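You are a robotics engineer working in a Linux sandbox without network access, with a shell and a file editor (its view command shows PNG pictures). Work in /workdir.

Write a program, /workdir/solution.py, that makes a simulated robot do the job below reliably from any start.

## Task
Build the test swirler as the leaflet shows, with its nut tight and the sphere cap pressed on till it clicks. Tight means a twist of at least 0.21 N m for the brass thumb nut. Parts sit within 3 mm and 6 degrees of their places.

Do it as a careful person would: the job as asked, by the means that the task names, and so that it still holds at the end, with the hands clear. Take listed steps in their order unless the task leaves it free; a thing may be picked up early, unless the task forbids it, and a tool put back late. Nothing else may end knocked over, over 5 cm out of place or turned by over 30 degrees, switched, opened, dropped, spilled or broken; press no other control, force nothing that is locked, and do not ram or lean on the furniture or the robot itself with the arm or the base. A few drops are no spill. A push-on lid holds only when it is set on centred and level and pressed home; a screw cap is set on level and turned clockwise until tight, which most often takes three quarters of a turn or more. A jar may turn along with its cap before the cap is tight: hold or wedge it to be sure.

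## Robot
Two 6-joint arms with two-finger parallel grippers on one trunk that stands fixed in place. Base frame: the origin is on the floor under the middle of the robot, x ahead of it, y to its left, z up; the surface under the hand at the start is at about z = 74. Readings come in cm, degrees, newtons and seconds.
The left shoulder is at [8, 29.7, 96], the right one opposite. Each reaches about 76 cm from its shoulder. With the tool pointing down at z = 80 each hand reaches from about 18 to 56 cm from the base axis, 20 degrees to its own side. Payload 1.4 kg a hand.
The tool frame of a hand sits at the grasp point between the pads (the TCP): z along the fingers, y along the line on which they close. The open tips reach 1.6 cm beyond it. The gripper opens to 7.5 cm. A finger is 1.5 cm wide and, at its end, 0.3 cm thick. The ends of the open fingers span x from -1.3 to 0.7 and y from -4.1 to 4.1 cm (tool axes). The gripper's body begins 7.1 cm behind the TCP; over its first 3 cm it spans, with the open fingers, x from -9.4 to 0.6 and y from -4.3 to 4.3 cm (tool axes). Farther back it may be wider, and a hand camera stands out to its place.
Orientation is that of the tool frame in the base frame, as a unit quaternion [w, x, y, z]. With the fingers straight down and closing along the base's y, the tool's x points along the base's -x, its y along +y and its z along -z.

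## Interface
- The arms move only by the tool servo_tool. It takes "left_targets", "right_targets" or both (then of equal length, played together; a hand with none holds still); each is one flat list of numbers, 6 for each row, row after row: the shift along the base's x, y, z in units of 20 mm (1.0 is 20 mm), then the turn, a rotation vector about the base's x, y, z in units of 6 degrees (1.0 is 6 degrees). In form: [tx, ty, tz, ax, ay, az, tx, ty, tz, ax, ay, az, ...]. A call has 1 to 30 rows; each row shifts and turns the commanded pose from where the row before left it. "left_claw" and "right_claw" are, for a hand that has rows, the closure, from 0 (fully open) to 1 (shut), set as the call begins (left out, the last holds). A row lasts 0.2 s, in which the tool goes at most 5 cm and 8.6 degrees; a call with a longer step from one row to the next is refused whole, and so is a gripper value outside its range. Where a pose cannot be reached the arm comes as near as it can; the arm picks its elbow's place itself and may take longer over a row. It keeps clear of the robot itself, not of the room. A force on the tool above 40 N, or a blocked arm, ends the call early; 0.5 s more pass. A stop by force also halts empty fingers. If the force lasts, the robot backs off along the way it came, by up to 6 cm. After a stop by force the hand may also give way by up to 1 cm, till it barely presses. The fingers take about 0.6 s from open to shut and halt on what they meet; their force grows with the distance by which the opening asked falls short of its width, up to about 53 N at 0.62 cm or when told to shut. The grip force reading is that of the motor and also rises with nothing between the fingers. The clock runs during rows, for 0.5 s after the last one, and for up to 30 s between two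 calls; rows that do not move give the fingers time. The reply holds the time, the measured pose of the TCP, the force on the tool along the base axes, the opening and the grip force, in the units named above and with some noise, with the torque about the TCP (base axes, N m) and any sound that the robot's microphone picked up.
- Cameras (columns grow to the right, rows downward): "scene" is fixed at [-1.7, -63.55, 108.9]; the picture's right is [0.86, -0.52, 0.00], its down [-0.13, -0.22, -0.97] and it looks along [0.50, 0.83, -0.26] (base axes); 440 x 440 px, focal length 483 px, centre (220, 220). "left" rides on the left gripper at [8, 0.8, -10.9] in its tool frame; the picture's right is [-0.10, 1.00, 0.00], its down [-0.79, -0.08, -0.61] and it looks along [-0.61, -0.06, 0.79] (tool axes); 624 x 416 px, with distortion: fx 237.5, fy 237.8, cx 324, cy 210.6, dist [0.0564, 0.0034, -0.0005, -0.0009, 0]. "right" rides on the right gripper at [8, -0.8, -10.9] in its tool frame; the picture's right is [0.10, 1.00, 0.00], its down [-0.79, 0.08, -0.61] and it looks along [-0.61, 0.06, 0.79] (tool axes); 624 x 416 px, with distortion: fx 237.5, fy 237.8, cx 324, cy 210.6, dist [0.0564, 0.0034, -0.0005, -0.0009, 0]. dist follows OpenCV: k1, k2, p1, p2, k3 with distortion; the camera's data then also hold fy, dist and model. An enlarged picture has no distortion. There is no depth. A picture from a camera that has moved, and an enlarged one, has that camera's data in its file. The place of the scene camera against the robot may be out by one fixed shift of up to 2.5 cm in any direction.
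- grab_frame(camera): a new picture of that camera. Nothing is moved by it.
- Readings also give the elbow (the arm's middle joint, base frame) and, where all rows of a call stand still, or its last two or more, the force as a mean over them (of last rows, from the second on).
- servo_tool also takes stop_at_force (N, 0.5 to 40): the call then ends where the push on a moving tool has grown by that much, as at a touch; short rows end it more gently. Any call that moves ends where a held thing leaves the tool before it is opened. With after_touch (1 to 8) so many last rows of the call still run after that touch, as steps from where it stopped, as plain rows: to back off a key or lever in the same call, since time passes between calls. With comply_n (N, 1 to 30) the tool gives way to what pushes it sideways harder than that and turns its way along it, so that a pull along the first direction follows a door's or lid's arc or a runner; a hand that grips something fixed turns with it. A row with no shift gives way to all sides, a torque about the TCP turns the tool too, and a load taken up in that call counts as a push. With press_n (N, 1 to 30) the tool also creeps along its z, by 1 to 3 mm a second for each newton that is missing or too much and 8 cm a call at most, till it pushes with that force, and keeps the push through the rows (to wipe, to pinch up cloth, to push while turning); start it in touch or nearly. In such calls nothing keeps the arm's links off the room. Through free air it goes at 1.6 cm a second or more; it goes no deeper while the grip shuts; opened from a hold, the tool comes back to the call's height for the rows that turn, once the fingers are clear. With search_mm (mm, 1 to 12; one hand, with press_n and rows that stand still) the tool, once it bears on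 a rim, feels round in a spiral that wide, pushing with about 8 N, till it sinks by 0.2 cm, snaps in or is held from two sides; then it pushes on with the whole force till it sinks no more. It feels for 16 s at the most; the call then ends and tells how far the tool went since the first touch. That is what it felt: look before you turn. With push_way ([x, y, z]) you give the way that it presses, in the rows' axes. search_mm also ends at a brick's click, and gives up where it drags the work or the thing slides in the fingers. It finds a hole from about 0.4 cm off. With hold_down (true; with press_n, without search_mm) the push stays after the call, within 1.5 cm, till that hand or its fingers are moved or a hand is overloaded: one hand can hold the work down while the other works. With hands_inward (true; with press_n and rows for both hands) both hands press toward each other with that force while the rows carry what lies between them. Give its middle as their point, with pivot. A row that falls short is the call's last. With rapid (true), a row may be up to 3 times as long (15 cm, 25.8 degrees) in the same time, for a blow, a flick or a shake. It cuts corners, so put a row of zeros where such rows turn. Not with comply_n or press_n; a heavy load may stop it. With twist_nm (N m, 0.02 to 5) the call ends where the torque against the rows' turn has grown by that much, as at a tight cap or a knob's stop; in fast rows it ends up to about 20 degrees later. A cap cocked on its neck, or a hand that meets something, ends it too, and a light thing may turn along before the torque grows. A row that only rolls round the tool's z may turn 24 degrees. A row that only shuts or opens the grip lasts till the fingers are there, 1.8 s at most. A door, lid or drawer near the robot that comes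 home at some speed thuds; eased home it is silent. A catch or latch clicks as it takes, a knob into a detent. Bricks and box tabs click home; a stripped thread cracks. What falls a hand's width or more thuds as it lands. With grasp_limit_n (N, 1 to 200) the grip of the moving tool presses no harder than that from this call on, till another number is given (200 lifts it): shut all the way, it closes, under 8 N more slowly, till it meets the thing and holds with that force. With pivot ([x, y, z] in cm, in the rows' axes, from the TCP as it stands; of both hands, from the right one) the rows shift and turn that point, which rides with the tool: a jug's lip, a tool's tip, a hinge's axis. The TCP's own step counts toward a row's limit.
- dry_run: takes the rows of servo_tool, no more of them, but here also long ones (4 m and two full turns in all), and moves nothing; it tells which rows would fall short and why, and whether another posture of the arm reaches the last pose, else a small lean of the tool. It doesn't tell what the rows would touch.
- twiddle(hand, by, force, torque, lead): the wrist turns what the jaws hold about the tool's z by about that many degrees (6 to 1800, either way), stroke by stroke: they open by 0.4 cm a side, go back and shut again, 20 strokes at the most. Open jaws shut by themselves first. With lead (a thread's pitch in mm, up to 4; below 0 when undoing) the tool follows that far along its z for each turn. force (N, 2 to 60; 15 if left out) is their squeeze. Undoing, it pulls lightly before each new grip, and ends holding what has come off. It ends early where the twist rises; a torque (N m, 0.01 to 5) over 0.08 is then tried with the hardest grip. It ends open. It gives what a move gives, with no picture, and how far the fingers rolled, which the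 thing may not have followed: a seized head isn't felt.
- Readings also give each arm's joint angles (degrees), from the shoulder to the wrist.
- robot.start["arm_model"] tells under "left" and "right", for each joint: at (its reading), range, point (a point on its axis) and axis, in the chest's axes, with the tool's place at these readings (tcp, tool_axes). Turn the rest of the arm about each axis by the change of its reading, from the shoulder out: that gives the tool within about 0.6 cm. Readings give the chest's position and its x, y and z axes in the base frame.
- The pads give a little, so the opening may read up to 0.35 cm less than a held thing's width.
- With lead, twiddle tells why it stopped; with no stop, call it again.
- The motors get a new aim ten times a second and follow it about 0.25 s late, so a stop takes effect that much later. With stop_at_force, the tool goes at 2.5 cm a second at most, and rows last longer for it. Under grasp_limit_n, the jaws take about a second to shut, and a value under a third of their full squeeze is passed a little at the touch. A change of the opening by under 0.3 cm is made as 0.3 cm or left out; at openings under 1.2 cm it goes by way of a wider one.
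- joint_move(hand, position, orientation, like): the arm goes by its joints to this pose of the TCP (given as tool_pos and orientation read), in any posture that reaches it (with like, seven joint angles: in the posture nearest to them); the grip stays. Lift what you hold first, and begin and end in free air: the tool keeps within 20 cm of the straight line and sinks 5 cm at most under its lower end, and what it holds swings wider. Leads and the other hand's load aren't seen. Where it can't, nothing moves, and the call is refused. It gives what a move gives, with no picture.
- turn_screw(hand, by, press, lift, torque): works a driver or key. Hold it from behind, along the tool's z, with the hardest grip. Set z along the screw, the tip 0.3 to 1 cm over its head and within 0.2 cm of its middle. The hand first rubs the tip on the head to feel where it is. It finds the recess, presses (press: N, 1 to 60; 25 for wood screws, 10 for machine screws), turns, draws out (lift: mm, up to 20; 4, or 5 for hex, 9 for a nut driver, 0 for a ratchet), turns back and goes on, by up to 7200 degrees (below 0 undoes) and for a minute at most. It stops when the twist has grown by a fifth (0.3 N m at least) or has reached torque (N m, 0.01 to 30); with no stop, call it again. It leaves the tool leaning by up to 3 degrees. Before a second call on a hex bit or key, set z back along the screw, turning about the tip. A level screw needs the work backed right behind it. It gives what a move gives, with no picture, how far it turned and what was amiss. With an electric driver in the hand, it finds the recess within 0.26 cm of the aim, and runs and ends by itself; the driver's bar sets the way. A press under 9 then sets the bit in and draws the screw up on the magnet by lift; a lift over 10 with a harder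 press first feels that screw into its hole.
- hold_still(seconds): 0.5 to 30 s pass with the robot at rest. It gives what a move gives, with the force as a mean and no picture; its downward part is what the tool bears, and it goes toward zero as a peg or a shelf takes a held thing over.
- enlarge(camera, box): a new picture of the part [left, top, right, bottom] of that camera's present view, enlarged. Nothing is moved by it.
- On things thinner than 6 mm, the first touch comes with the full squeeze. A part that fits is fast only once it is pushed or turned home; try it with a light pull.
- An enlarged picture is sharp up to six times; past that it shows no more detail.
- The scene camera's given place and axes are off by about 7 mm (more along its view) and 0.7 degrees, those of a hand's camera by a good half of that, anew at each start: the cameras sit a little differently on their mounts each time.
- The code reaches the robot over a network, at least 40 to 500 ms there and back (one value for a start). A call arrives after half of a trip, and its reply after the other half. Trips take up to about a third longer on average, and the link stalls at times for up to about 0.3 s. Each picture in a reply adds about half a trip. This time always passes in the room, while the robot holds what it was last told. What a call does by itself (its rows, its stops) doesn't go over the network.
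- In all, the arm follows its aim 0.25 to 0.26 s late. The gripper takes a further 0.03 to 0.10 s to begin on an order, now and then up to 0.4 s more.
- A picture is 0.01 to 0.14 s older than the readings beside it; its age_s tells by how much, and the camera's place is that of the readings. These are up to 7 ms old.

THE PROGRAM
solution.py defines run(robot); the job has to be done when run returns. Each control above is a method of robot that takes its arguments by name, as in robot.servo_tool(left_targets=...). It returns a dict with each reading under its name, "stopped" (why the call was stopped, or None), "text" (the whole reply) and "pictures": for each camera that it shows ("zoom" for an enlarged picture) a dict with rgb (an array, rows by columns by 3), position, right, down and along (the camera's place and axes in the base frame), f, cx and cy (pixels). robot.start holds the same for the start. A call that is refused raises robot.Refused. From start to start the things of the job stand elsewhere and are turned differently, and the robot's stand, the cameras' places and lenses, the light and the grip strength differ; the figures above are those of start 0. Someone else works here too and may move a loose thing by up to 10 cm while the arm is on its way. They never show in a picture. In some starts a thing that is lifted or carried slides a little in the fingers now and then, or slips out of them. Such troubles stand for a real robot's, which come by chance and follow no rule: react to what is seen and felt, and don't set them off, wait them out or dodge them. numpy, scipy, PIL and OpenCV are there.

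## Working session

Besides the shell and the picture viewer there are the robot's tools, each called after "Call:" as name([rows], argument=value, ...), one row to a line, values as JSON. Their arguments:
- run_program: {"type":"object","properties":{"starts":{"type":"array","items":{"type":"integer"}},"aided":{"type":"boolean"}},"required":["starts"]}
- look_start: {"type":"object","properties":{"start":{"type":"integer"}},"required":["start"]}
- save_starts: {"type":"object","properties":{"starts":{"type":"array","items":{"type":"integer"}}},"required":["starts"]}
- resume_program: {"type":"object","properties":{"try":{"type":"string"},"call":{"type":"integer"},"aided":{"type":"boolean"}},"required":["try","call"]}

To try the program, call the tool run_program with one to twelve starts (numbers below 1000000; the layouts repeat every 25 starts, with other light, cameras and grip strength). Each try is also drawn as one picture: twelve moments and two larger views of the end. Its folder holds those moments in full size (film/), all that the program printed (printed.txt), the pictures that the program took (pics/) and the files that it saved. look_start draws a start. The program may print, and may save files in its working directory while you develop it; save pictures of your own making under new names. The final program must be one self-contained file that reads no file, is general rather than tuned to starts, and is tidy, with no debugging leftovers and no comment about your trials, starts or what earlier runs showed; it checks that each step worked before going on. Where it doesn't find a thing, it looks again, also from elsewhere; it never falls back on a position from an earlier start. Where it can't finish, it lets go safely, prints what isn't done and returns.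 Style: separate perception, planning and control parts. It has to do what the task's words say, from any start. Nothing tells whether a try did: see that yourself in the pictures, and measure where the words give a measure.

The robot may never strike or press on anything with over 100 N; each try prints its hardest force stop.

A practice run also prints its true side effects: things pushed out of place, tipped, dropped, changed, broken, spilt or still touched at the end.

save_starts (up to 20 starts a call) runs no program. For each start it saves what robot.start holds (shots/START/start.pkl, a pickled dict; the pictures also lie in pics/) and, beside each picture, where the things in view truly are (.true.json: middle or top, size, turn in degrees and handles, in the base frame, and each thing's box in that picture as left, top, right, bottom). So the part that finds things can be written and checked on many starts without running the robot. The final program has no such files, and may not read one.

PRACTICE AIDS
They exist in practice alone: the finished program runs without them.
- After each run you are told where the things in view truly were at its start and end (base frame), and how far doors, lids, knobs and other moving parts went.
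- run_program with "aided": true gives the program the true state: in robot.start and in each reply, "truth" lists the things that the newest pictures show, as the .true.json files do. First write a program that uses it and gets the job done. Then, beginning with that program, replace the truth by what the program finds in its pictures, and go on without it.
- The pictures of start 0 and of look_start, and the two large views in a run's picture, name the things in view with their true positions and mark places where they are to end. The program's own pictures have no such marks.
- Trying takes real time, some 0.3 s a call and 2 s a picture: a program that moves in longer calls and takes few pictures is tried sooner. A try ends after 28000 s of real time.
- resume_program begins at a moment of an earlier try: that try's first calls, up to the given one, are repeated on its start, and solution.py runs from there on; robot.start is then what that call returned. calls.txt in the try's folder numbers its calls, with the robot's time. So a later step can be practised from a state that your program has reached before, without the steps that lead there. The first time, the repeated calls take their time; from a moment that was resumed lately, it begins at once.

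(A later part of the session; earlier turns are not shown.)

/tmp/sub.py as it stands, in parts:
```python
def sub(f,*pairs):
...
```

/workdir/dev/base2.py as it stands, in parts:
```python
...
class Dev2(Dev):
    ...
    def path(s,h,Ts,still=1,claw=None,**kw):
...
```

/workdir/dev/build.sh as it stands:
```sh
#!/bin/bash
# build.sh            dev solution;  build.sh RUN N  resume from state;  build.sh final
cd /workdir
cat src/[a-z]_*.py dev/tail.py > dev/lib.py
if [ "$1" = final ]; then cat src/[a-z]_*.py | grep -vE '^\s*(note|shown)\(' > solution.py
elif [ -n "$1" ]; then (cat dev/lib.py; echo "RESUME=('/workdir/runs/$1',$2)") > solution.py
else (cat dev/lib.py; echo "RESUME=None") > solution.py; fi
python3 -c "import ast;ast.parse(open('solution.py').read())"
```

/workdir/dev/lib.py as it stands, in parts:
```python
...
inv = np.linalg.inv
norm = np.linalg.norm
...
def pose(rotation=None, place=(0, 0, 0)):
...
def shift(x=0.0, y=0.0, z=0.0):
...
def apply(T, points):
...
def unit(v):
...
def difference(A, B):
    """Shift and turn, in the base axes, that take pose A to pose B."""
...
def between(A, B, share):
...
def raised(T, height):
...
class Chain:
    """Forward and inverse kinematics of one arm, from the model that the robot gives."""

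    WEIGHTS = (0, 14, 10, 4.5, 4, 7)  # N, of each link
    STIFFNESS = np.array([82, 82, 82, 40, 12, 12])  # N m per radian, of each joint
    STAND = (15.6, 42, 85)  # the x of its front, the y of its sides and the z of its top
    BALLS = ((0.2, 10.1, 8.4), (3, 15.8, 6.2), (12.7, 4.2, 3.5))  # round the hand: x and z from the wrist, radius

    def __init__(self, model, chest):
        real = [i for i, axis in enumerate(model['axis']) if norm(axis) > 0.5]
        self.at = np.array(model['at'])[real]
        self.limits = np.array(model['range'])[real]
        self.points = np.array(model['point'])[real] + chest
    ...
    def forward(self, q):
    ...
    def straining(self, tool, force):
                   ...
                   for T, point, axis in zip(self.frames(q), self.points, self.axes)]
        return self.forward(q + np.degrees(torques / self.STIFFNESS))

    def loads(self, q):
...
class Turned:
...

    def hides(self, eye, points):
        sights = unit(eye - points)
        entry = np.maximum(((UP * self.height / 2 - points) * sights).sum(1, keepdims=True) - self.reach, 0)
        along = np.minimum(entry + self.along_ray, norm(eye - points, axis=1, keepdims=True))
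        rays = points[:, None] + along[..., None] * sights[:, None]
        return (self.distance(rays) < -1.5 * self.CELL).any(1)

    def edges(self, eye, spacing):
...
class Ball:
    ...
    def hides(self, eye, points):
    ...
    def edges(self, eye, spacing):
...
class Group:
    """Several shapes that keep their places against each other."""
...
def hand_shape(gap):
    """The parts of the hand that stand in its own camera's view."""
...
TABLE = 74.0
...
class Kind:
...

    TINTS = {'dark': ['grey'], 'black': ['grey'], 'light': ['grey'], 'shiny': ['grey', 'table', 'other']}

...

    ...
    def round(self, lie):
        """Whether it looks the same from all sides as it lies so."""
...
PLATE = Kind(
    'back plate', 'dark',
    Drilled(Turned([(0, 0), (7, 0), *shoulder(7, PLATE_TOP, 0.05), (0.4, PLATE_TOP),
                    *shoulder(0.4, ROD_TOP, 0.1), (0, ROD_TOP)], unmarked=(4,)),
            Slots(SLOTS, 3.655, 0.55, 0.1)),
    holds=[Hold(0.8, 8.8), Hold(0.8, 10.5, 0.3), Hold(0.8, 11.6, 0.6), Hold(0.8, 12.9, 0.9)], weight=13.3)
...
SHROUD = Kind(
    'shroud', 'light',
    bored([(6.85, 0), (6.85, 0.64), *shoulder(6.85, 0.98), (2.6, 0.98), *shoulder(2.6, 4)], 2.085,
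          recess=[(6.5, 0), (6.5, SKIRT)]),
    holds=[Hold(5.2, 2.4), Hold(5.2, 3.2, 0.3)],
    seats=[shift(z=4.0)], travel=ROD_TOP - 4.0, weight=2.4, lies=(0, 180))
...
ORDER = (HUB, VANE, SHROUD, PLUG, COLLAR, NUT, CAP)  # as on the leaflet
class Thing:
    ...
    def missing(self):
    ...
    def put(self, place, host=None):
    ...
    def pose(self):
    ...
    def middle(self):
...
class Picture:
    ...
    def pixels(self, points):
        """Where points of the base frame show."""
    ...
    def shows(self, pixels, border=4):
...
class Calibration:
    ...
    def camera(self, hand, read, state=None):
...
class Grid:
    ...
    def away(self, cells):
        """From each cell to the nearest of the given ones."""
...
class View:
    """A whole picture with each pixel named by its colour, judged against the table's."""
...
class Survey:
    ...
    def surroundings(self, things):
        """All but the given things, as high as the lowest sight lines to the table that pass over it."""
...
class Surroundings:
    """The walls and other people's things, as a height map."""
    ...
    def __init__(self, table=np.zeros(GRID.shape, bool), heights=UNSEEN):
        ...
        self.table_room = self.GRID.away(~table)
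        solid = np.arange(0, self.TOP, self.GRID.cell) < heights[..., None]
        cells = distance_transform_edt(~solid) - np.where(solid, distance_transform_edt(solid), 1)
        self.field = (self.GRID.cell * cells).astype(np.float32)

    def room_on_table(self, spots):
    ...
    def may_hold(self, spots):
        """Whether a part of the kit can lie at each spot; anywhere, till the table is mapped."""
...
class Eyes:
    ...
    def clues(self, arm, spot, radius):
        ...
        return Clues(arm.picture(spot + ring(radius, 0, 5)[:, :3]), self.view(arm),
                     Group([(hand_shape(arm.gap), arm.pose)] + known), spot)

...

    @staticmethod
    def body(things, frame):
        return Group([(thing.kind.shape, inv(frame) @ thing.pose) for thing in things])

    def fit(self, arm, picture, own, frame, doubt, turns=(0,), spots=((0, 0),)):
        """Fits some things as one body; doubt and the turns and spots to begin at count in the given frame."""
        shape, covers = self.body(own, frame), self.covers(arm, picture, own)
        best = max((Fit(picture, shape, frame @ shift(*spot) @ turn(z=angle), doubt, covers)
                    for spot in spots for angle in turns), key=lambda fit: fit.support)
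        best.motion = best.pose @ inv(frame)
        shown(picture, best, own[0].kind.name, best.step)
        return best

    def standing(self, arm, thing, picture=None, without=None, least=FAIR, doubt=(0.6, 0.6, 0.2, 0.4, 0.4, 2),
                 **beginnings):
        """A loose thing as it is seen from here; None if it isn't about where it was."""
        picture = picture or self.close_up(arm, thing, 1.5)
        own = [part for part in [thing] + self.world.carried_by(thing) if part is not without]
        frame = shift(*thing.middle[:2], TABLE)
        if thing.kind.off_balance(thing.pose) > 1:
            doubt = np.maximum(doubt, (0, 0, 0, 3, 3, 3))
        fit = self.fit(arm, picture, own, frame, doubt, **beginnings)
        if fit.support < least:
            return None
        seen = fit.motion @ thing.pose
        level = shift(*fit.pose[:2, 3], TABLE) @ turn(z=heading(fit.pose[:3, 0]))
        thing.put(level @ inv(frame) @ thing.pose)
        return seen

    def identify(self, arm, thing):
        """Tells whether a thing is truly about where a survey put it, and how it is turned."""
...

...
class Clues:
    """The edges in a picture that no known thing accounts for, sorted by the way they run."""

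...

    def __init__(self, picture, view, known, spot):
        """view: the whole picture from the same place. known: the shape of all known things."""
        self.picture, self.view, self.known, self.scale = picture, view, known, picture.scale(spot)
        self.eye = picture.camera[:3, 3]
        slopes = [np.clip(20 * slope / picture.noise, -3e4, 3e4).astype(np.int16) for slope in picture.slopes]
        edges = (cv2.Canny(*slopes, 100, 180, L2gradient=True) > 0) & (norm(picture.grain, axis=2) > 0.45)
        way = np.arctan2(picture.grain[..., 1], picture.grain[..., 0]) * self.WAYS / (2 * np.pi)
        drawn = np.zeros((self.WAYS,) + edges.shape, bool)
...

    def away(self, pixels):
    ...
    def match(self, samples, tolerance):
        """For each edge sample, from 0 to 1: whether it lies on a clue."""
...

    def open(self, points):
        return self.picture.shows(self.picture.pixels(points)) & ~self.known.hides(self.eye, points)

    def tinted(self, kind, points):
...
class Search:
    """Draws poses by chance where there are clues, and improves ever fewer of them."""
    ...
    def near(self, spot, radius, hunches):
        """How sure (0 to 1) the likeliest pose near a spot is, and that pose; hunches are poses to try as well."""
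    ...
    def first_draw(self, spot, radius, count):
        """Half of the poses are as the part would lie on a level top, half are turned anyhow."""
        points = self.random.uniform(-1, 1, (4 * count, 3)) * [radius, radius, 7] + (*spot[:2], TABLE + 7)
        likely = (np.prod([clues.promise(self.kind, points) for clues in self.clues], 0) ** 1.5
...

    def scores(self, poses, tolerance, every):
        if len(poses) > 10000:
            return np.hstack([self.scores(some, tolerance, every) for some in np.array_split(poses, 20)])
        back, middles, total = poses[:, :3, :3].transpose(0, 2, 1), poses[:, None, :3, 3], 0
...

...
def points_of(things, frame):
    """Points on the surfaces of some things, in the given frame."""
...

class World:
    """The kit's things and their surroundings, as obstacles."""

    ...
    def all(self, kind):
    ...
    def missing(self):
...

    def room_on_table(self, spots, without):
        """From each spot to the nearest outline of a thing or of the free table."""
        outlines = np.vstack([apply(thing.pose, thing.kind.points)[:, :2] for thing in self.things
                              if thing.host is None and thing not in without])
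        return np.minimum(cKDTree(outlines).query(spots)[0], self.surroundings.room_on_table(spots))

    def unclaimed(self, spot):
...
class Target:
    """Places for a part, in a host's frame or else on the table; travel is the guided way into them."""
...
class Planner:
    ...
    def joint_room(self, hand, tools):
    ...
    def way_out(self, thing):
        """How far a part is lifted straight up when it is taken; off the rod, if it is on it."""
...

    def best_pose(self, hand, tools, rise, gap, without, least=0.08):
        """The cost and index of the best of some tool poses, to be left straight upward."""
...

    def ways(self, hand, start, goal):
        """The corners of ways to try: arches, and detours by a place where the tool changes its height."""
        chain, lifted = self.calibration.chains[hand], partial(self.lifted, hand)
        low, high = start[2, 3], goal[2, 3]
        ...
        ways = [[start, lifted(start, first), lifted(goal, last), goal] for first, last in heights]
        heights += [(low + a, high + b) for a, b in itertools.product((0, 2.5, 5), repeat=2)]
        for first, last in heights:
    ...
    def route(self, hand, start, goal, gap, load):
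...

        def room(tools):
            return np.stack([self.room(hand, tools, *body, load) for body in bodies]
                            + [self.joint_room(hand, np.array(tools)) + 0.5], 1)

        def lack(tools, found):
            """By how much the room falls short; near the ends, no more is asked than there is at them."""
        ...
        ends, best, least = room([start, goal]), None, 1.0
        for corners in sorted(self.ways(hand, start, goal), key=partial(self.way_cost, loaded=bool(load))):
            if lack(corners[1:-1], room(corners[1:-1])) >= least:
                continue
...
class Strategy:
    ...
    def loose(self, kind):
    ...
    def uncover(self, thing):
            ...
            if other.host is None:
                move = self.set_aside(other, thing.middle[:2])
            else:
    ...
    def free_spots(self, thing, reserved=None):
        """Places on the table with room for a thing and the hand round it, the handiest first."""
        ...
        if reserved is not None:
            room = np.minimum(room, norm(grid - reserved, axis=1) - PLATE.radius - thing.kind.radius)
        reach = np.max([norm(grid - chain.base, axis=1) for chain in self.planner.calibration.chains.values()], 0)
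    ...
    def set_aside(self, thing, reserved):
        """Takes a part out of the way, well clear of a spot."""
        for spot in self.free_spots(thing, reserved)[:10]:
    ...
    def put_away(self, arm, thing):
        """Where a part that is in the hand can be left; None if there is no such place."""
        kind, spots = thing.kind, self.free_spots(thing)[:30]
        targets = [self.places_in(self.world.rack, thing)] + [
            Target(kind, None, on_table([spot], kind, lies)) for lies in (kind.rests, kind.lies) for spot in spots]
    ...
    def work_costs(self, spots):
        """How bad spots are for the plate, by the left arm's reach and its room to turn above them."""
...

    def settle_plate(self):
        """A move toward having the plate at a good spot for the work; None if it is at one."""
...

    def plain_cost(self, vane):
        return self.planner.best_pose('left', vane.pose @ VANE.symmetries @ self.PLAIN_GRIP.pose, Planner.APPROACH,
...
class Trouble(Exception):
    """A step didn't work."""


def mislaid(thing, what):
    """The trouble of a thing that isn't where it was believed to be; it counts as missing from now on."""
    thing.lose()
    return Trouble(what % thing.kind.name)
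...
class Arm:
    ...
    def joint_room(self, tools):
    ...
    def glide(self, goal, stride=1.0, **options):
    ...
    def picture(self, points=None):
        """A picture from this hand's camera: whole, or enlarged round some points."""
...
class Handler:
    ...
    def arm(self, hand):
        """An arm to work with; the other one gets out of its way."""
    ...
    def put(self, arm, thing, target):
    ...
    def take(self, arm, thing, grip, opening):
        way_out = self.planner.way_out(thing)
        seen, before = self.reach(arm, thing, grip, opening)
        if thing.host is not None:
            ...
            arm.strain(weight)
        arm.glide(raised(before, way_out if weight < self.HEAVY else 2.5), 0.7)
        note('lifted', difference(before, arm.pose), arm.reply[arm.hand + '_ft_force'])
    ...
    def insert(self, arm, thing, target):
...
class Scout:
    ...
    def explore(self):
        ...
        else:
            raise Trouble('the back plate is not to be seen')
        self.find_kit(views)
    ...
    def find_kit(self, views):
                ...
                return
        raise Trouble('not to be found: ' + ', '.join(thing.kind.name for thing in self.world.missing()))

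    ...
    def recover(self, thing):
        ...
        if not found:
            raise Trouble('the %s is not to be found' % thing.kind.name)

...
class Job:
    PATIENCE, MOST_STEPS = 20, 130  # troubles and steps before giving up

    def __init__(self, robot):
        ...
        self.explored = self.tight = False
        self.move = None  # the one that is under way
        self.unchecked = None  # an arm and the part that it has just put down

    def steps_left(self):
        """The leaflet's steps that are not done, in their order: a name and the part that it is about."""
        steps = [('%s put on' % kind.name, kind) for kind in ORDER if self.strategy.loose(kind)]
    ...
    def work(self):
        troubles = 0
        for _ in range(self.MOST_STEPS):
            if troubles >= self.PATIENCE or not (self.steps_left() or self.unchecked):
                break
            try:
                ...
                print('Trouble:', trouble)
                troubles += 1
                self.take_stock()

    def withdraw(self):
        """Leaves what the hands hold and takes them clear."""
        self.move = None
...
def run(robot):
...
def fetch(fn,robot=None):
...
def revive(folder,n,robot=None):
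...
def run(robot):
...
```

View /tmp/a.png

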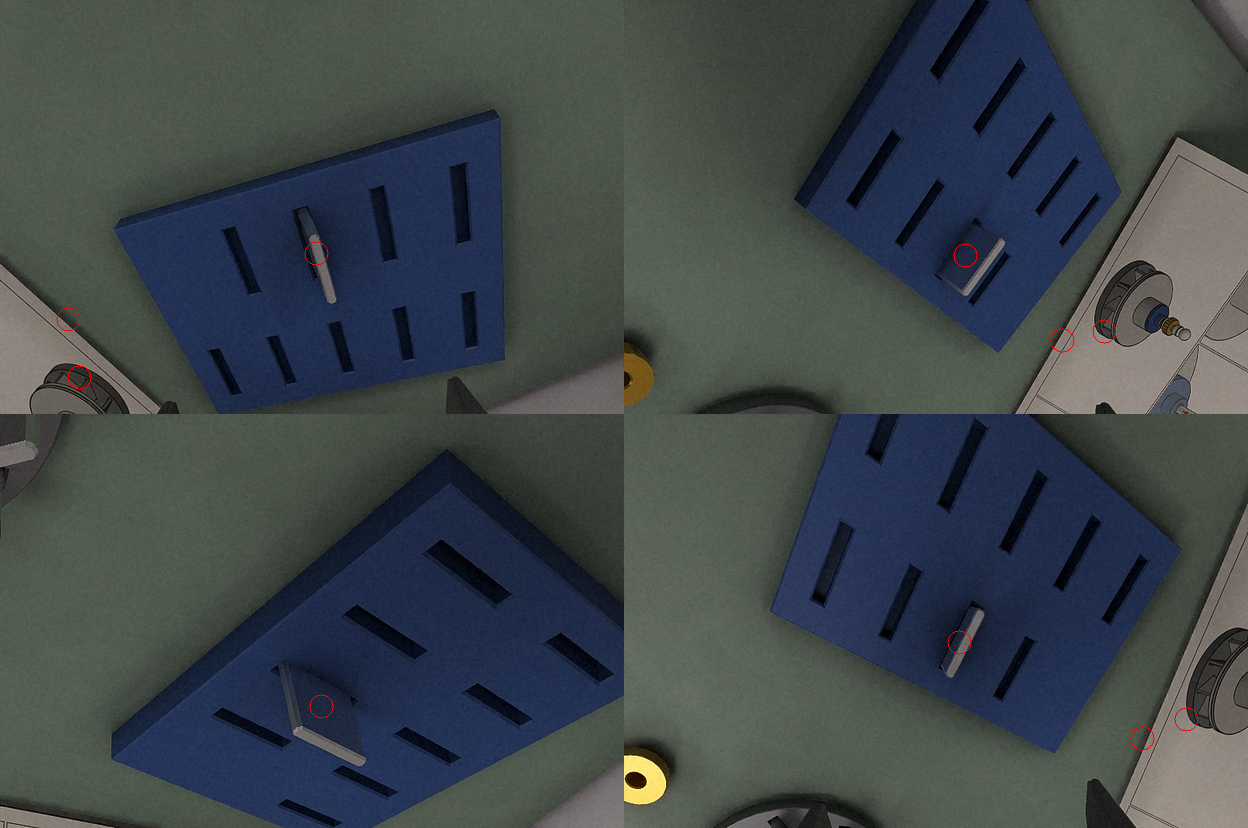

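```bash
cd /workdir; cp -r src bak/src_034; cp dev/lib.py /tmp/oldlib.py; cat > /tmp/e.py <<'E'
import sys; sys.path.insert(0,'/tmp')
from sub import *
sub('b_kin.py',
'''    STAND = (15.6''','''    MOST_STRAIN = 8.0  # an arm that lags much farther behind its command counts as blocked
    STAND = (15.6''',
'''        return self.forward(q + np.degrees(torques / self.STIFFNESS))
''','''        give = np.degrees(torques / self.STIFFNESS)
        far = norm(difference(tool, self.forward(q + give))[:3])
        return self.forward(q + give * self.MOST_STRAIN / max(far, self.MOST_STRAIN))
''')
sub('c_shapes.py',
'''    def hides(self, eye, points):
        sights = unit(eye - points)
''','''    def hides(self, eye, points):
        if len(points) > 3000:
            return np.hstack([self.hides(eye, half) for half in np.array_split(points, 2)])
        sights = unit(eye - points)
''')
sub('e_kit.py',"""    TINTS = {'dark': ['grey'], 'black': ['grey'], 'light': ['grey'], 'shiny': ['grey', 'table', 'other']}""",
"""    TINTS = {'dark': ['grey'], 'black': ['grey'], 'light': ['grey'], 'shiny': ['grey', 'table', 'blue', 'other']}""")
sub('h_survey.py',
'''        solid = np.arange(0, self.TOP, self.GRID.cell) < heights[..., None]
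        cells = distance_transform_edt(~solid) - np.where(solid, distance_transform_edt(solid), 1)
        self.field = (self.GRID.cell * cells).astype(np.float32)
''','''        grid, levels = self.GRID, np.arange(0, self.TOP, self.GRID.cell)
        self.field = np.float32(np.inf)
        for height in np.unique(heights[heights > 0]):
            high = heights >= height
            aside = np.float32(grid.away(high) - np.where(high, grid.away(~high), grid.cell))[..., None]
            above = np.float32(levels - height)
            outside, inside = np.hypot(aside.clip(0), above.clip(0)), np.maximum(aside, above).clip(max=0)
            self.field = np.minimum(self.field, outside + inside)
''')
sub('i_eyes.py',
'''                     Group([(hand_shape(arm.gap), arm.pose)] + known), spot)''',
'''                     Group([(hand_shape(arm.gap), arm.pose)] + known), self.world.surroundings, spot)''')
sub('i_search.py',
'''    """The edges in a picture that no known thing accounts for, sorted by the way they run."""''',
'''    """The edges before the free table that no known thing accounts for, sorted by the way they run."""''',
'''known, spot):
''','''known, surroundings, spot):
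''',
'''        self.eye = picture.camera[:3, 3]
''','''        self.eye, self.surroundings = picture.camera[:3, 3], surroundings
''',
'''        way = np.arctan2(picture.grain''','''        sights = (np.argwhere(edges)[:, ::-1] - picture.centre) / picture.focal
        edges[edges.copy()] = self.before_table(apply(picture.camera, np.c_[sights, np.ones(len(sights))]))
        way = np.arctan2(picture.grain''',
'''    def open(self, points):
        return self.picture.shows(self.picture.pixels(points)) & ~self.known.hides(self.eye, points)
''','''    def before_table(self, points):
        """Whether points are seen against the free table, not against the leaflet or other people's things."""
        sights = points - self.eye
        return self.surroundings.may_hold(self.eye + sights * (TABLE - self.eye[2]) / sights[:, 2:].clip(max=-0.01))

    def open(self, points):
        return (self.picture.shows(self.picture.pixels(points)) & self.before_table(points)
                & ~self.known.hides(self.eye, points))
''',
'''(4 * count, 3)''','''(2 * count, 3)''',
'''        if len(poses) > 10000:
            return np.hstack([self.scores(some, tolerance, every) for some in np.array_split(poses, 20)])''',
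'''        if len(poses) > 4000:
            return np.hstack([self.scores(half, tolerance, every) for half in np.array_split(poses, 2)])''')
sub('k_plan.py',
'''    def room_on_table(self, spots, without):
        """From each spot to the nearest outline of a thing or of the free table."""
        outlines = np.vstack([apply(thing.pose, thing.kind.points)[:, :2] for thing in self.things
                              if thing.host is None and thing not in without])
        return np.minimum(cKDTree(outlines).query(spots)[0], self.surroundings.room_on_table(spots))
''','''    def loose(self, without=()):
        return [thing for thing in self.things if thing.host is None and thing not in without]

    def room_on_table(self, spots, without):
        """From each spot to the nearest outline of a thing or of the free table."""
        return np.minimum(room_beside(spots, self.loose(without)), self.surroundings.room_on_table(spots))
''',
'''class World:
''','''def room_beside(spots, things):
    """From each spot to the nearest outline of some things, as seen from above."""
    return cKDTree(points_of(things, np.eye(4))[:, :2]).query(spots[..., :2])[0]


class World:
''',
'''    def best_pose(self, hand''','''    def sidestep(self, thing):
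        """The shift that draws a part out from under the shroud; none if it doesn't lie there."""
        shroud = self.world.all(SHROUD)[0]
        under = shroud.host is self.world.plate and thing.kind in ORDER and thing.middle[2] < shroud.pose[2, 3]
        overlap = SHROUD.radius + 0.5 - room_beside(shroud.middle, [thing])
        return unit((thing.middle - shroud.middle) * [1, 1, 0]) * max(overlap, 0) * under

    def best_pose(self, hand''',
'''    def ways(self, hand, start, goal):
        """The corners of ways to try: arches, and detours by a place where the tool changes its height."""
''','''    def ways(self, hand, start, goal, skimming):
        """The corners of ways to try: arches, and detours by a place where the tool changes its height."""
''',
'''        heights += [(low + a''','''        ways += [[between(start, goal, share) for share in np.linspace(0, 1, 6)]] * skimming
        heights += [(low + a''',
'''
        def room(tools):
            return np.stack([self.room(hand, tools, *body, load) for body in bodies]
                            + [self.joint_room(hand, np.array(tools)) + 0.5], 1)
''','''        skimming = self.world.plate in load  # the arm can't be trusted to lift that much over anything

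        def room(tools):
            rooms = [self.room(hand, tools, *body, load) for body in bodies]
            if skimming:
                spots = (np.array(tools) @ inv(start) @ self.world.plate.pose)[:, :3, 3]
                rooms.append(room_beside(spots, self.world.loose(load)) - PLATE.radius)
            return np.stack(rooms + [self.joint_room(hand, np.array(tools)) + 0.5], 1)
''',
'''        for corners in sorted(self.ways(hand, start, goal), key=partial(self.way_cost, loaded=bool(load))):
''','''        for corners in sorted(self.ways(hand, start, goal, skimming), key=partial(self.way_cost, loaded=bool(load))):
''')
sub('l_strategy.py',
'''self.set_aside(other, thing.middle[:2])''','''self.set_aside(other, [thing.middle[:2]])''',
'''            room = np.minimum(room, norm(grid - reserved, axis=1) - PLATE.radius - thing.kind.radius)''',
'''            room = np.minimum(room, cKDTree(reserved).query(grid)[0] - PLATE.radius - thing.kind.radius - 0.7)''',
'''well clear of a spot.''','''well clear of some spots.''',
'''        kind, spots = thing.kind, self.free_spots(thing)[:30]
''','''        kind, spots = thing.kind, [thing.middle[:2]] if thing is self.plate else self.free_spots(thing)[:30]
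''')
between('l_strategy.py','    def settle_plate(self):','    def plain_cost(',
'''    @staticmethod
    def in_lanes(thing, lanes):
        """For each row of spots: whether a thing keeps the plate from being slid along it."""
        gaps = room_beside(lanes, [thing]) - PLATE.radius
        return (gaps.min(1) < np.minimum(gaps[:, 0] - 0.1, 1.2)) | (gaps[:, -1] < 1.2)

    def settle_plate(self):
        """A move toward having the plate at a good spot for the work; None if it is at one."""
        plate, here = self.plate, self.plate.pose[:2, 3]
        now, there = self.work_costs(here[None])[0], self.work_costs(self.SPOTS)
        if now < 2.5:
            return None
        small = self.world.loose([plate, self.world.rack])
        lanes = np.linspace(here, self.SPOTS, 20, axis=1)
        room = self.world.room_on_table(self.SPOTS, [plate] + small) - PLATE.radius
        usable = (there < max(1.5, now - 4)) & (room > 1.2) & ~self.in_lanes(self.world.rack, lanes)
        blocked = np.reshape([self.in_lanes(thing, lanes) for thing in small], (-1, len(lanes)))
        for thing, blocks in zip(small, blocked):
            room = np.where(blocks, room, np.minimum(room, room_beside(self.SPOTS, [thing]) - PLATE.radius))
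        costs = (there + 8 * (there >= 1.5) + 4 * blocked.sum(0) + np.maximum(3 - room, 0)
                 + norm(self.SPOTS - here, axis=1) / 20)
        for i in sorted(np.flatnonzero(usable), key=costs.__getitem__)[:30:3]:
            blockers = list(itertools.compress(small, blocked[:, i]))
            move = (self.set_aside(blockers[0], lanes[i]) if blockers else
                    self.move([plate], Target(PLATE, None, [shift(*self.SPOTS[i], TABLE)])))
            if move:
                return move
        return None

''')
sub('m_control.py',
'''    """A step didn't work."""
''','''    """A step didn't work."""


class Lost(Trouble):
    """A whole search has found nothing."""
''')
sub('n_job.py',
'''        way_out = self.planner.way_out(thing)
''','''        way_out, sidestep = self.planner.way_out(thing), self.planner.sidestep(thing)
''',
'''        arm.glide(raised(before, way_out if''','''        if sidestep.any():
            before = shift(*sidestep) @ before
            arm.glide(raised(before, 0.4), 0.5)
        arm.glide(raised(before, way_out if''')
sub('o_scout.py',
"raise Trouble('the back plate is not to be seen')","raise Lost('the back plate is not to be seen')",
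"raise Trouble('not to be found: '","raise Lost('not to be found: '",
"raise Trouble('the %s is not to be found'","raise Lost('the %s is not to be found'")
sub('p_job.py',
'''    PATIENCE, MOST_STEPS = 20, 130  # troubles and steps before giving up
''','''    PATIENCE, MOST_SEARCHES, MOST_STEPS = 20, 3, 130  # troubles, vain searches and steps before giving up
''',
'''        troubles = 0
''','''        troubles = searches = 0
''',
'''            if troubles >= self.PATIENCE or not (self.steps_left() or self.unchecked):
''','''            done = not (self.steps_left() or self.unchecked)
            if done or troubles >= self.PATIENCE or searches >= self.MOST_SEARCHES:
''',
'''                troubles += 1
''','''                troubles, searches = troubles + 1, searches + isinstance(trouble, Lost)
''',
'''        self.move = None
        for leave in''','''        self.move = None
        for thing in self.world.missing():
            if thing.trail:
                thing.put(thing.trail[0])
        for leave in''',
'''and takes them clear."""''','''and takes them clear; what is missing may still be where it was last."""''')
E
python3 /tmp/e.py && dev/build.sh && python3 - <<'E'
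import sys,time; sys.path.insert(0,'dev'); sys.path.insert(0,'/tmp')
from lib import *
import oldlib
kind,pics,world,a=fetch('runs/034_start129/search407.pkl')
S=world.surroundings
t=time.time(); N=Surroundings(S.table,S.heights); print(time.time()-t,N.field.dtype); O=oldlib.Surroundings(S.table,S.heights)
d=N.field-O.field; out=O.field>=0
print(np.percentile(d[out],[0,1,50,99,100]),np.percentile(d[~out],[0,1,50,99,100]))
print(room_beside(np.zeros((2,2)),[]))
E
(python3 dev/plan.py runs/024_start{0,1,2,3,4,5} > /tmp/p1.txt 2>&1 &) ; python3 dev/plan.py runs/024_start{6,7,8,9,10,11} > /tmp/p2.txt 2>&1; sleep 20; cat /tmp/p1.txt /tmp/p2.txt
```

```text
0.40059661865234375 float32
[-0.21 -0.21  0.    0.    0.  ] [ 0.    0.    0.   15.   22.76]
[inf inf]
runs/024_start0 19 hubL1.9 w2.0 35/35>P | vanL1.9 w3.6 0/0>P | vanL0.8 w3.6 15/15>R | vanL1.9 w3.6 0/0>P | vanL1.5 w3.6 15/15>R | vanL2.1 w0.5 25/25>P | shrL1.5 w5.2 25/25>P | pluL1.0 w2.2 15/15>P | colR0.8 w2.2 0/0>(28,-8 L0) | colL0.6 w2.2 0/0>P | nutL0.3 w3.0 0/0>P | capL2.5 w2.0 35/52>(36,-3 L0) | capL0.8 w2.0 0/0>P
runs/024_start1 23 hubL1.3 w2.0 25/25>P | vanL0.6 w3.6 15/15>R | vanL0.8 w3.6 15/15>R | vanL1.5 w3.6 35/35>R | plaL1.2 w0.8 0/0>(50,23 L0) | vanL2.9 w3.6 55/55>R | vanL2.1 w3.6 48/48>R lee1.6 | vanL1.5 w0.5 15/15>P lee1.6 | shrL1.3 w5.2 25/25>P lee1.6 | pluL0.5 w2.2 0/0>P lee1.6 | colL0.6 w2.2 0/0>P lee1.6 | nutL3.6 w3.0 35/35>(28,15 L0) 24s lee1.6 | nutL0.3 w3.0 0/0>P lee1.6 | capL2.5 w2.0 35/52>(37,0 L0) lee1.6 | capL0.8 w2.0 0/0>P lee1.6
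runs/024_start6 20 plaL1.4 w0.8 15/15>(47,17 L0) | hubL1.4 w2.0 25/25>P | vanL1.5 w0.5 0/0>P | plaL1.0 w0.8 0/0>(47,17 L0) | vanL1.0 w3.6 25/25>R | shrL1.3 w5.2 25/25>P | pluL2.0 w2.2 42/42>P | colL1.7 w2.2 15/15>P | nutL1.1 w3.0 25/25>P | capR1.4 w1.8 15/15>(32,10 L87) 14s | capL2.4 w2.0 35/52>(36,3 L0) | capL0.7 w2.0 0/0>P
runs/024_start7 19 plaL0.9 w0.8 15/15>(41,7 L0) | hubL1.9 w2.0 35/35>P | vanL1.8 w3.6 0/0>P | plaL1.0 w0.8 0/0>(41,7 L0) | shrL1.5 w5.2 35/35>P | pluL2.0 w2.2 42/42>P | colL0.6 w2.2 0/0>P | nutR1.6 w3.0 25/25>P | capR0.8 w1.8 0/0>(32,-8 L87) 13s | capL2.5 w2.0 48/39>(33,-1 L0) | capL0.7 w2.0 0/0>P
Traceback (most recent call last):
  File "/workdir/dev/plan.py", line 37, in <module>
    out=build(explored(f)); print(f,len(out),' | '.join(s for s in out if not re.match(r'vanL(0\.|1\.[0-4]).*>P$',s)),flush=True)
              ~~~~~~~~^^^
  File "/workdir/dev/plan.py", line 9, in explored
    for t in j.world.things: t.__dict__.setdefault('aim_off',np.zeros(3)); t.last_host=None; t.trail=[]
             ^
UnboundLocalError: cannot access local variable 'j' where it is not associated with a value
```

```bash
cd /workdir; sleep 30; cat /tmp/p1.txt | tail -n +3; pkill -f plan.py; ls runs/027_start5[2-9]/s1*.pkl | head -3; (python3 dev/plan.py runs/027_start{52,53,54,55} > /tmp/p1.txt 2>&1 &) ; python3 dev/plan.py runs/027_start{58,59,60,61} runs/034_start134 > /tmp/p2.txt 2>&1; sleep 10; cat /tmp/p1.txt /tmp/p2.txt
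```

```text
runs/027_start52/s113.pkl
runs/027_start52/s114.pkl
runs/027_start52/s135.pkl
runs/027_start52 18 hubL1.9 w2.0 35/35>P | vanL1.8 w3.6 0/0>P | plaL1.0 w0.8 0/0>(45,13 L0) | shrL1.7 w5.2 42/42>P | pluL0.4 w2.2 0/0>P | colL0.6 w2.2 0/0>P | nutL0.2 w3.0 0/0>P | capR0.6 w1.8 0/0>(27,9 L87) 13s | capL2.5 w2.0 35/52>(39,-1 L0) | capL0.7 w2.0 0/0>P
runs/027_start53 20 plaL1.5 w0.8 25/25>(45,17 L0) | hubL1.3 w2.0 25/25>P | vanL1.9 w3.6 0/0>P | vanL0.8 w3.6 15/15>R | vanL2.1 w0.5 42/42>R | vanL2.1 w3.6 0/0>P | shrL1.3 w5.2 25/25>P | pluL0.3 w2.2 0/0>P | colL2.0 w2.2 42/42>(40,5 L0) | colL0.4 w2.2 0/0>P | nutL1.5 w3.0 35/35>P | capL2.7 w2.0 48/39>(31,16 L0) | capL0.6 w2.0 0/0>P
runs/027_start54 22 plaL0.9 w0.8 15/15>(44,13 L0) | hubL1.4 w2.0 25/25>P | vanL1.8 w3.6 0/0>P | vanL0.8 w3.6 15/15>R | vanL1.2 w3.6 25/25>R | plaL1.0 w0.8 0/0>(44,13 L0) | vanL1.9 w3.6 42/42>R | shrL1.7 w5.2 42/42>P | pluL0.4 w2.2 0/0>P | colL0.5 w2.2 0/0>P | nutL0.5 w3.0 0/0>P | capR1.3 w1.8 15/15>(34,-8 L87) 20s | capL2.5 w2.0 35/52>(36,-4 L0) | capL0.7 w2.0 0/0>P
runs/027_start55 21 hubL0.0 w2.0 0/0>(34,1 L0) | plaL1.7 w0.8 35/35>(44,14 L0) | hubL1.5 w2.0 25/25>P | vanL1.6 w0.5 25/25>P | vanL1.7 w0.5 25/25>P | vanL0.6 w3.6 15/15>R | vanL1.0 w3.6 25/25>R | vanL1.8 w3.6 0/0>P | shrL2.0 w5.2 48/48>P | pluL0.6 w2.2 0/0>P | colL0.7 w2.2 0/0>P | nutL1.5 w3.0 35/35>P | capL0.7 w1.8 0/0>(36,4 L87) 23s | capL2.4 w2.0 48/39>(32,3 L0) | capL0.7 w2.0 0/0>P
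runs/027_start58 20 plaL0.9 w0.8 15/15>(43,11 L0) | hubL1.4 w2.0 25/25>P | plaL1.0 w0.8 0/0>(43,11 L0) | vanL1.0 w3.6 25/25>R | shrL1.4 w5.2 25/25>P | pluL0.6 w2.2 0/0>P | colR0.8 w2.2 0/0>(30,-8 L0) | colL0.5 w2.2 0/0>P | nutL0.2 w3.0 0/0>P | capR2.9 w2.0 48/39>(26,-10 L0) 11s | capL0.7 w2.0 0/0>P
runs/027_start59 23 hubL0.2 w2.0 0/0>(36,-2 L0) | pluL0.3 w2.2 0/0>(34,-11 L0) | plaL2.0 w0.8 48/48>(43,11 L0) | hubL1.5 w2.0 25/25>P | vanL1.1 w3.6 25/25>R | vanL1.1 w3.6 25/25>R | plaL1.1 w0.8 0/0>(43,11 L0) | vanL1.5 w3.6 35/35>R | shrR2.1 w5.2 35/35>P | pluL0.7 w2.2 0/0>P | colL1.1 w2.2 0/0>P | nutL1.5 w3.0 35/35>P | capL2.4 w2.0 48/39>(33,4 L0) | capL0.7 w2.0 0/0>P
runs/027_start60 21 capL0.2 w1.8 0/0>(35,4 L87) | plaL1.7 w0.8 35/35>(46,16 L0) | hubL1.4 w2.0 25/25>P | vanL0.6 w3.6 15/15>R | vanL0.7 w3.6 15/15>R | vanL1.6 w0.5 15/15>P | vanL1.0 w3.6 25/25>R | vanL2.0 w3.6 0/0>P | shrL1.6 w5.2 35/35>P | pluL0.5 w2.2 0/0>P | colL0.5 w2.2 0/0>P | nutL0.3 w3.0 0/0>P | capR3.1 w2.0 35/52>(39,1 L0) | capL0.7 w2.0 0/0>P
runs/027_start61 18 capL0.1 w1.8 0/0>(35,-4 L87) | plaL0.9 w0.8 15/15>(44,14 L0) | hubL2.1 w2.0 15/15>P | vanL1.8 w3.6 0/0>P | shrL1.3 w5.2 25/25>P | pluL0.3 w2.2 0/0>P | colL0.4 w2.2 0/0>P | nutL0.2 w3.0 0/0>P | capR3.0 w2.0 35/52>(36,0 L0) | capL0.6 w2.0 0/0>P
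runs/034_start134 24 hubL0.2 w2.0 0/0>(36,-2 L0) | pluR0.8 w2.2 0/0>(35,-14 L0) | plaL2.0 w0.8 48/48>(43,11 L0) | hubL1.5 w2.0 25/25>P | vanL1.1 w3.6 25/25>R | vanL1.1 w3.6 25/25>R | plaL1.1 w0.8 0/0>(43,11 L0) | vanL1.5 w3.6 35/35>R | shrR2.1 w5.2 35/35>P | pluL1.3 w2.2 15/15>P | colL1.1 w2.2 0/0>P | nutL1.5 w3.0 35/35>P | capR3.2 w1.8t 15/15>(35,-8 L87) 53s | capL2.5 w2.0 35/52>(34,4 L0) | capL0.7 w2.0 0/0>P
```

```bash
cd /workdir; cat > dev/research.py <<'E'
"""replays saved searches with the present code"""
import sys,glob,re,resource; sys.path.insert(0,'/workdir/dev')
from lib import *
def cases():
    for folder in sorted(glob.glob('runs/03[34]_start*')):
        if not os.path.exists(folder+'/notes.txt'): continue
        for line in open(folder+'/notes.txt'):
            m=re.match(r'(\d+) \* inspected (.*?) \[.*?\] (\d+) -> ([\d.]+) \[(.*?)\] ([\d.]+)',line)
            if m: yield folder,int(m[1]),m[2],int(m[3]),float(m[4]),np.array(m[5].split(),float),float(m[6])
C=list(cases())
pick=[c for c in C if '129' not in c[0] and c[4]>.4]
pick=[c for c in pick if c[5][2]>77]+[c for c in pick if c[5][2]<=77][::2]+[c for c in C if '129' in c[0]][:30:3]
for folder,n,name,r,s,at,ln in pick[int(sys.argv[1])::2]:
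    kind,pics,world,a=fetch('%s/search%d.pkl'%(folder,n))
    k=max(k for k in (int(re.findall(r's(\d+)\.pkl',f)[0]) for f in glob.glob(folder+'/s[0-9]*.pkl')) if k<=n)
    cal=revive(folder,k).handler.planner.calibration; clues=[]; t=time.time()
    for p,vp,hand,read in pics:
        tool=cal.tool(hand,read); hidden=[apply(tool@T,part.corners) for part,T,_ in hand_shape(7.5).members]
        known=[(t.kind.shape,t.pose) for t in world.things if norm(t.middle-a[0])<30]
        clues.append(Clues(p,View(vp,hand,read,hidden,0.),Group([(hand_shape(7.5),tool)]+known),world.surroundings,a[0]))
    s2,T=Search(kind,clues,world).near(*a); mid=apply(T,kind.middle)
    print(folder[-3:],n,name[-6:],r,at.round(0),'%.2f->%.2f'%(s,s2),'off %.1f'%norm(mid-at),mid.round(0) if norm(mid-at)>1 else '',flush=True)
print('rss',resource.getrusage(resource.RUSAGE_SELF).ru_maxrss//1000)
E
(python3 dev/research.py 0 > /tmp/r0.txt 2>&1 &); timeout 560 python3 dev/research.py 1 > /tmp/r1.txt 2>&1; sleep 15; sort /tmp/r0.txt /tmp/r1.txt
```

```text
100 193 vane 10 [43. 33. 76.] 0.55->0.55 off 0.1 
100 229 vane 10 [43. 33. 76.] 0.53->0.53 off 0.0 
101 487 vane 10 [52. 44. 78.] 0.58->0.58 off 0.1 
101 499 vane 3 [52. 44. 78.] 0.61->0.61 off 0.1 
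101 757 collar 10 [49. 17. 79.] 0.75->0.77 off 0.0 
101 769 collar 3 [49. 17. 79.] 0.84->0.84 off 0.0 
102 123 hub 10 [49. 23. 77.] 0.81->0.81 off 0.0 
102 327 vane 10 [48. 25. 74.] 0.77->0.76 off 0.1 
102 560 k plug 10 [42. -1. 75.] 0.85->0.85 off 0.0 
103 308 vane 10 [48. 31. 76.] 0.62->0.62 off 0.0 
103 387 vane 10 [49. 38. 76.] 0.59->0.59 off 0.0 
103 596 shroud 10 [47. -8. 76.] 0.77->0.77 off 0.0 
104 215 vane 10 [52. -7. 74.] 0.58->0.61 off 0.3 
104 367 vane 10 [53. 10. 76.] 0.68->0.65 off 0.1 
105 178 vane 10 [52. 19. 76.] 0.72->0.72 off 0.1 
106 204 vane 3 [45.  7. 74.] 0.91->0.91 off 0.1 
106 271 vane 10 [49. 33. 78.] 0.53->0.50 off 0.1 
106 283 vane 3 [49. 33. 78.] 0.53->0.53 off 0.0 
106 598 nut 3 [ 28. -23.  75.] 0.97->0.97 off 0.0 
107 280 vane 3 [49. 27. 76.] 0.86->0.86 off 0.0 
107 422 vane 3 [39. 15. 76.] 0.82->0.82 off 0.0 
110 278 vane 3 [52. 22. 76.] 0.84->0.84 off 0.1 
110 318 vane 3 [47. 39. 75.] 0.86->0.86 off 0.1 
110 619 shroud 3 [ 52. -11.  76.] 0.81->0.81 off 0.0 
111 169 hub 3 [35. 23. 75.] 0.70->0.69 off 0.0 
111 242 vane 3 [39. 23. 74.] 0.67->0.67 off 0.0 
125 412 k plug 3 [49.  1. 75.] 0.92->0.92 off 0.0 
125 481 k plug 10 [31. 17. 75.] 0.86->0.86 off 0.0 
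125 522 k plug 10 [ 35. -20.  75.] 0.84->0.84 off 0.0 
125 563 k plug 10 [31. 10. 75.] 0.84->0.84 off 0.0 
126 123 hub 10 [39. 19. 75.] 0.82->0.81 off 0.0 
126 163 hub 10 [41. 10. 77.] 0.84->0.84 off 0.0 
126 561 collar 10 [35. 13. 74.] 0.86->0.86 off 0.0 
127 112 hub 10 [60. 28. 77.] 0.81->0.80 off 0.0 
127 152 hub 10 [55. 24. 75.] 0.79->0.79 off 0.0 
127 191 hub 10 [ 43. -10.  75.] 0.61->0.62 off 0.0 
127 230 hub 10 [ 39. -10.  76.] 0.70->0.70 off 0.0 
128 485 k plug 10 [53. -2. 75.] 0.72->0.72 off 0.0 
135 730 re cap 10 [46. 10. 81.] 0.59->0.59 off 0.0 
135 742 re cap 3 [46. 10. 81.] 0.79->0.78 off 0.0 
```

```bash
cd /workdir; pkill -f research.py; sed -i "s|^for folder,n,name,r,s,at,ln in pick|if len(sys.argv)>2: pick=[c for c in C if '129' in c[0]][:16]\nfor folder,n,name,r,s,at,ln in pick|" dev/research.py; (python3 dev/research.py 0 x > /tmp/r0.txt 2>&1 &); timeout 560 python3 dev/research.py 1 x > /tmp/r1.txt 2>&1; sleep 15; sort /tmp/r0.txt /tmp/r1.txt
```

```text
129 407 vane 10 [67. 26. 76.] 0.56->0.43 off 14.7 [53. 30. 76.]
129 420 vane 3 [67. 28. 78.] 0.56->0.26 off 9.0 [59. 26. 74.]
129 438 vane 10 [68. 31. 77.] 0.30->0.50 off 15.2 [52. 30. 77.]
129 450 vane 3 [67. 29. 76.] 0.30->0.21 off 8.8 [62. 36. 77.]
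129 462 vane 3 [67. 30. 78.] 0.54->0.39 off 4.0 [66. 32. 81.]
129 474 vane 10 [52. 30. 76.] 0.43->0.43 off 0.1 
129 486 vane 3 [52. 30. 77.] 0.46->0.48 off 0.1 
129 516 vane 10 [67. 32. 76.] 0.36->0.36 off 15.3 [52. 30. 77.]
129 528 vane 3 [67. 28. 78.] 0.25->0.24 off 11.2 [64. 39. 75.]
129 540 vane 10 [34.  4. 74.] 0.33->0.38 off 0.7 
129 552 vane 3 [35.  5. 76.] 0.22->0.31 off 3.0 [34.  4. 74.]
129 564 vane 10 [67. 36. 75.] 0.53->0.53 off 16.1 [52. 30. 76.]
129 576 vane 3 [67. 31. 78.] 0.49->0.30 off 8.5 [61. 37. 76.]
129 588 vane 10 [46. 19. 76.] 0.23->0.37 off 13.0 [52. 30. 76.]
129 600 vane 10 [66. 16. 76.] 0.67->0.31 off 18.9 [47. 16. 77.]
129 612 vane 3 [66. 20. 75.] 0.49->0.00 off 13.3 [66. 17. 88.]
rss 429
rss 447
```

```bash
cd /workdir; dev/build.sh; tail -2 solution.py
```

```text
    pickle.dump(SPY.log,open('log.pkl','wb'))
RESUME=None
```

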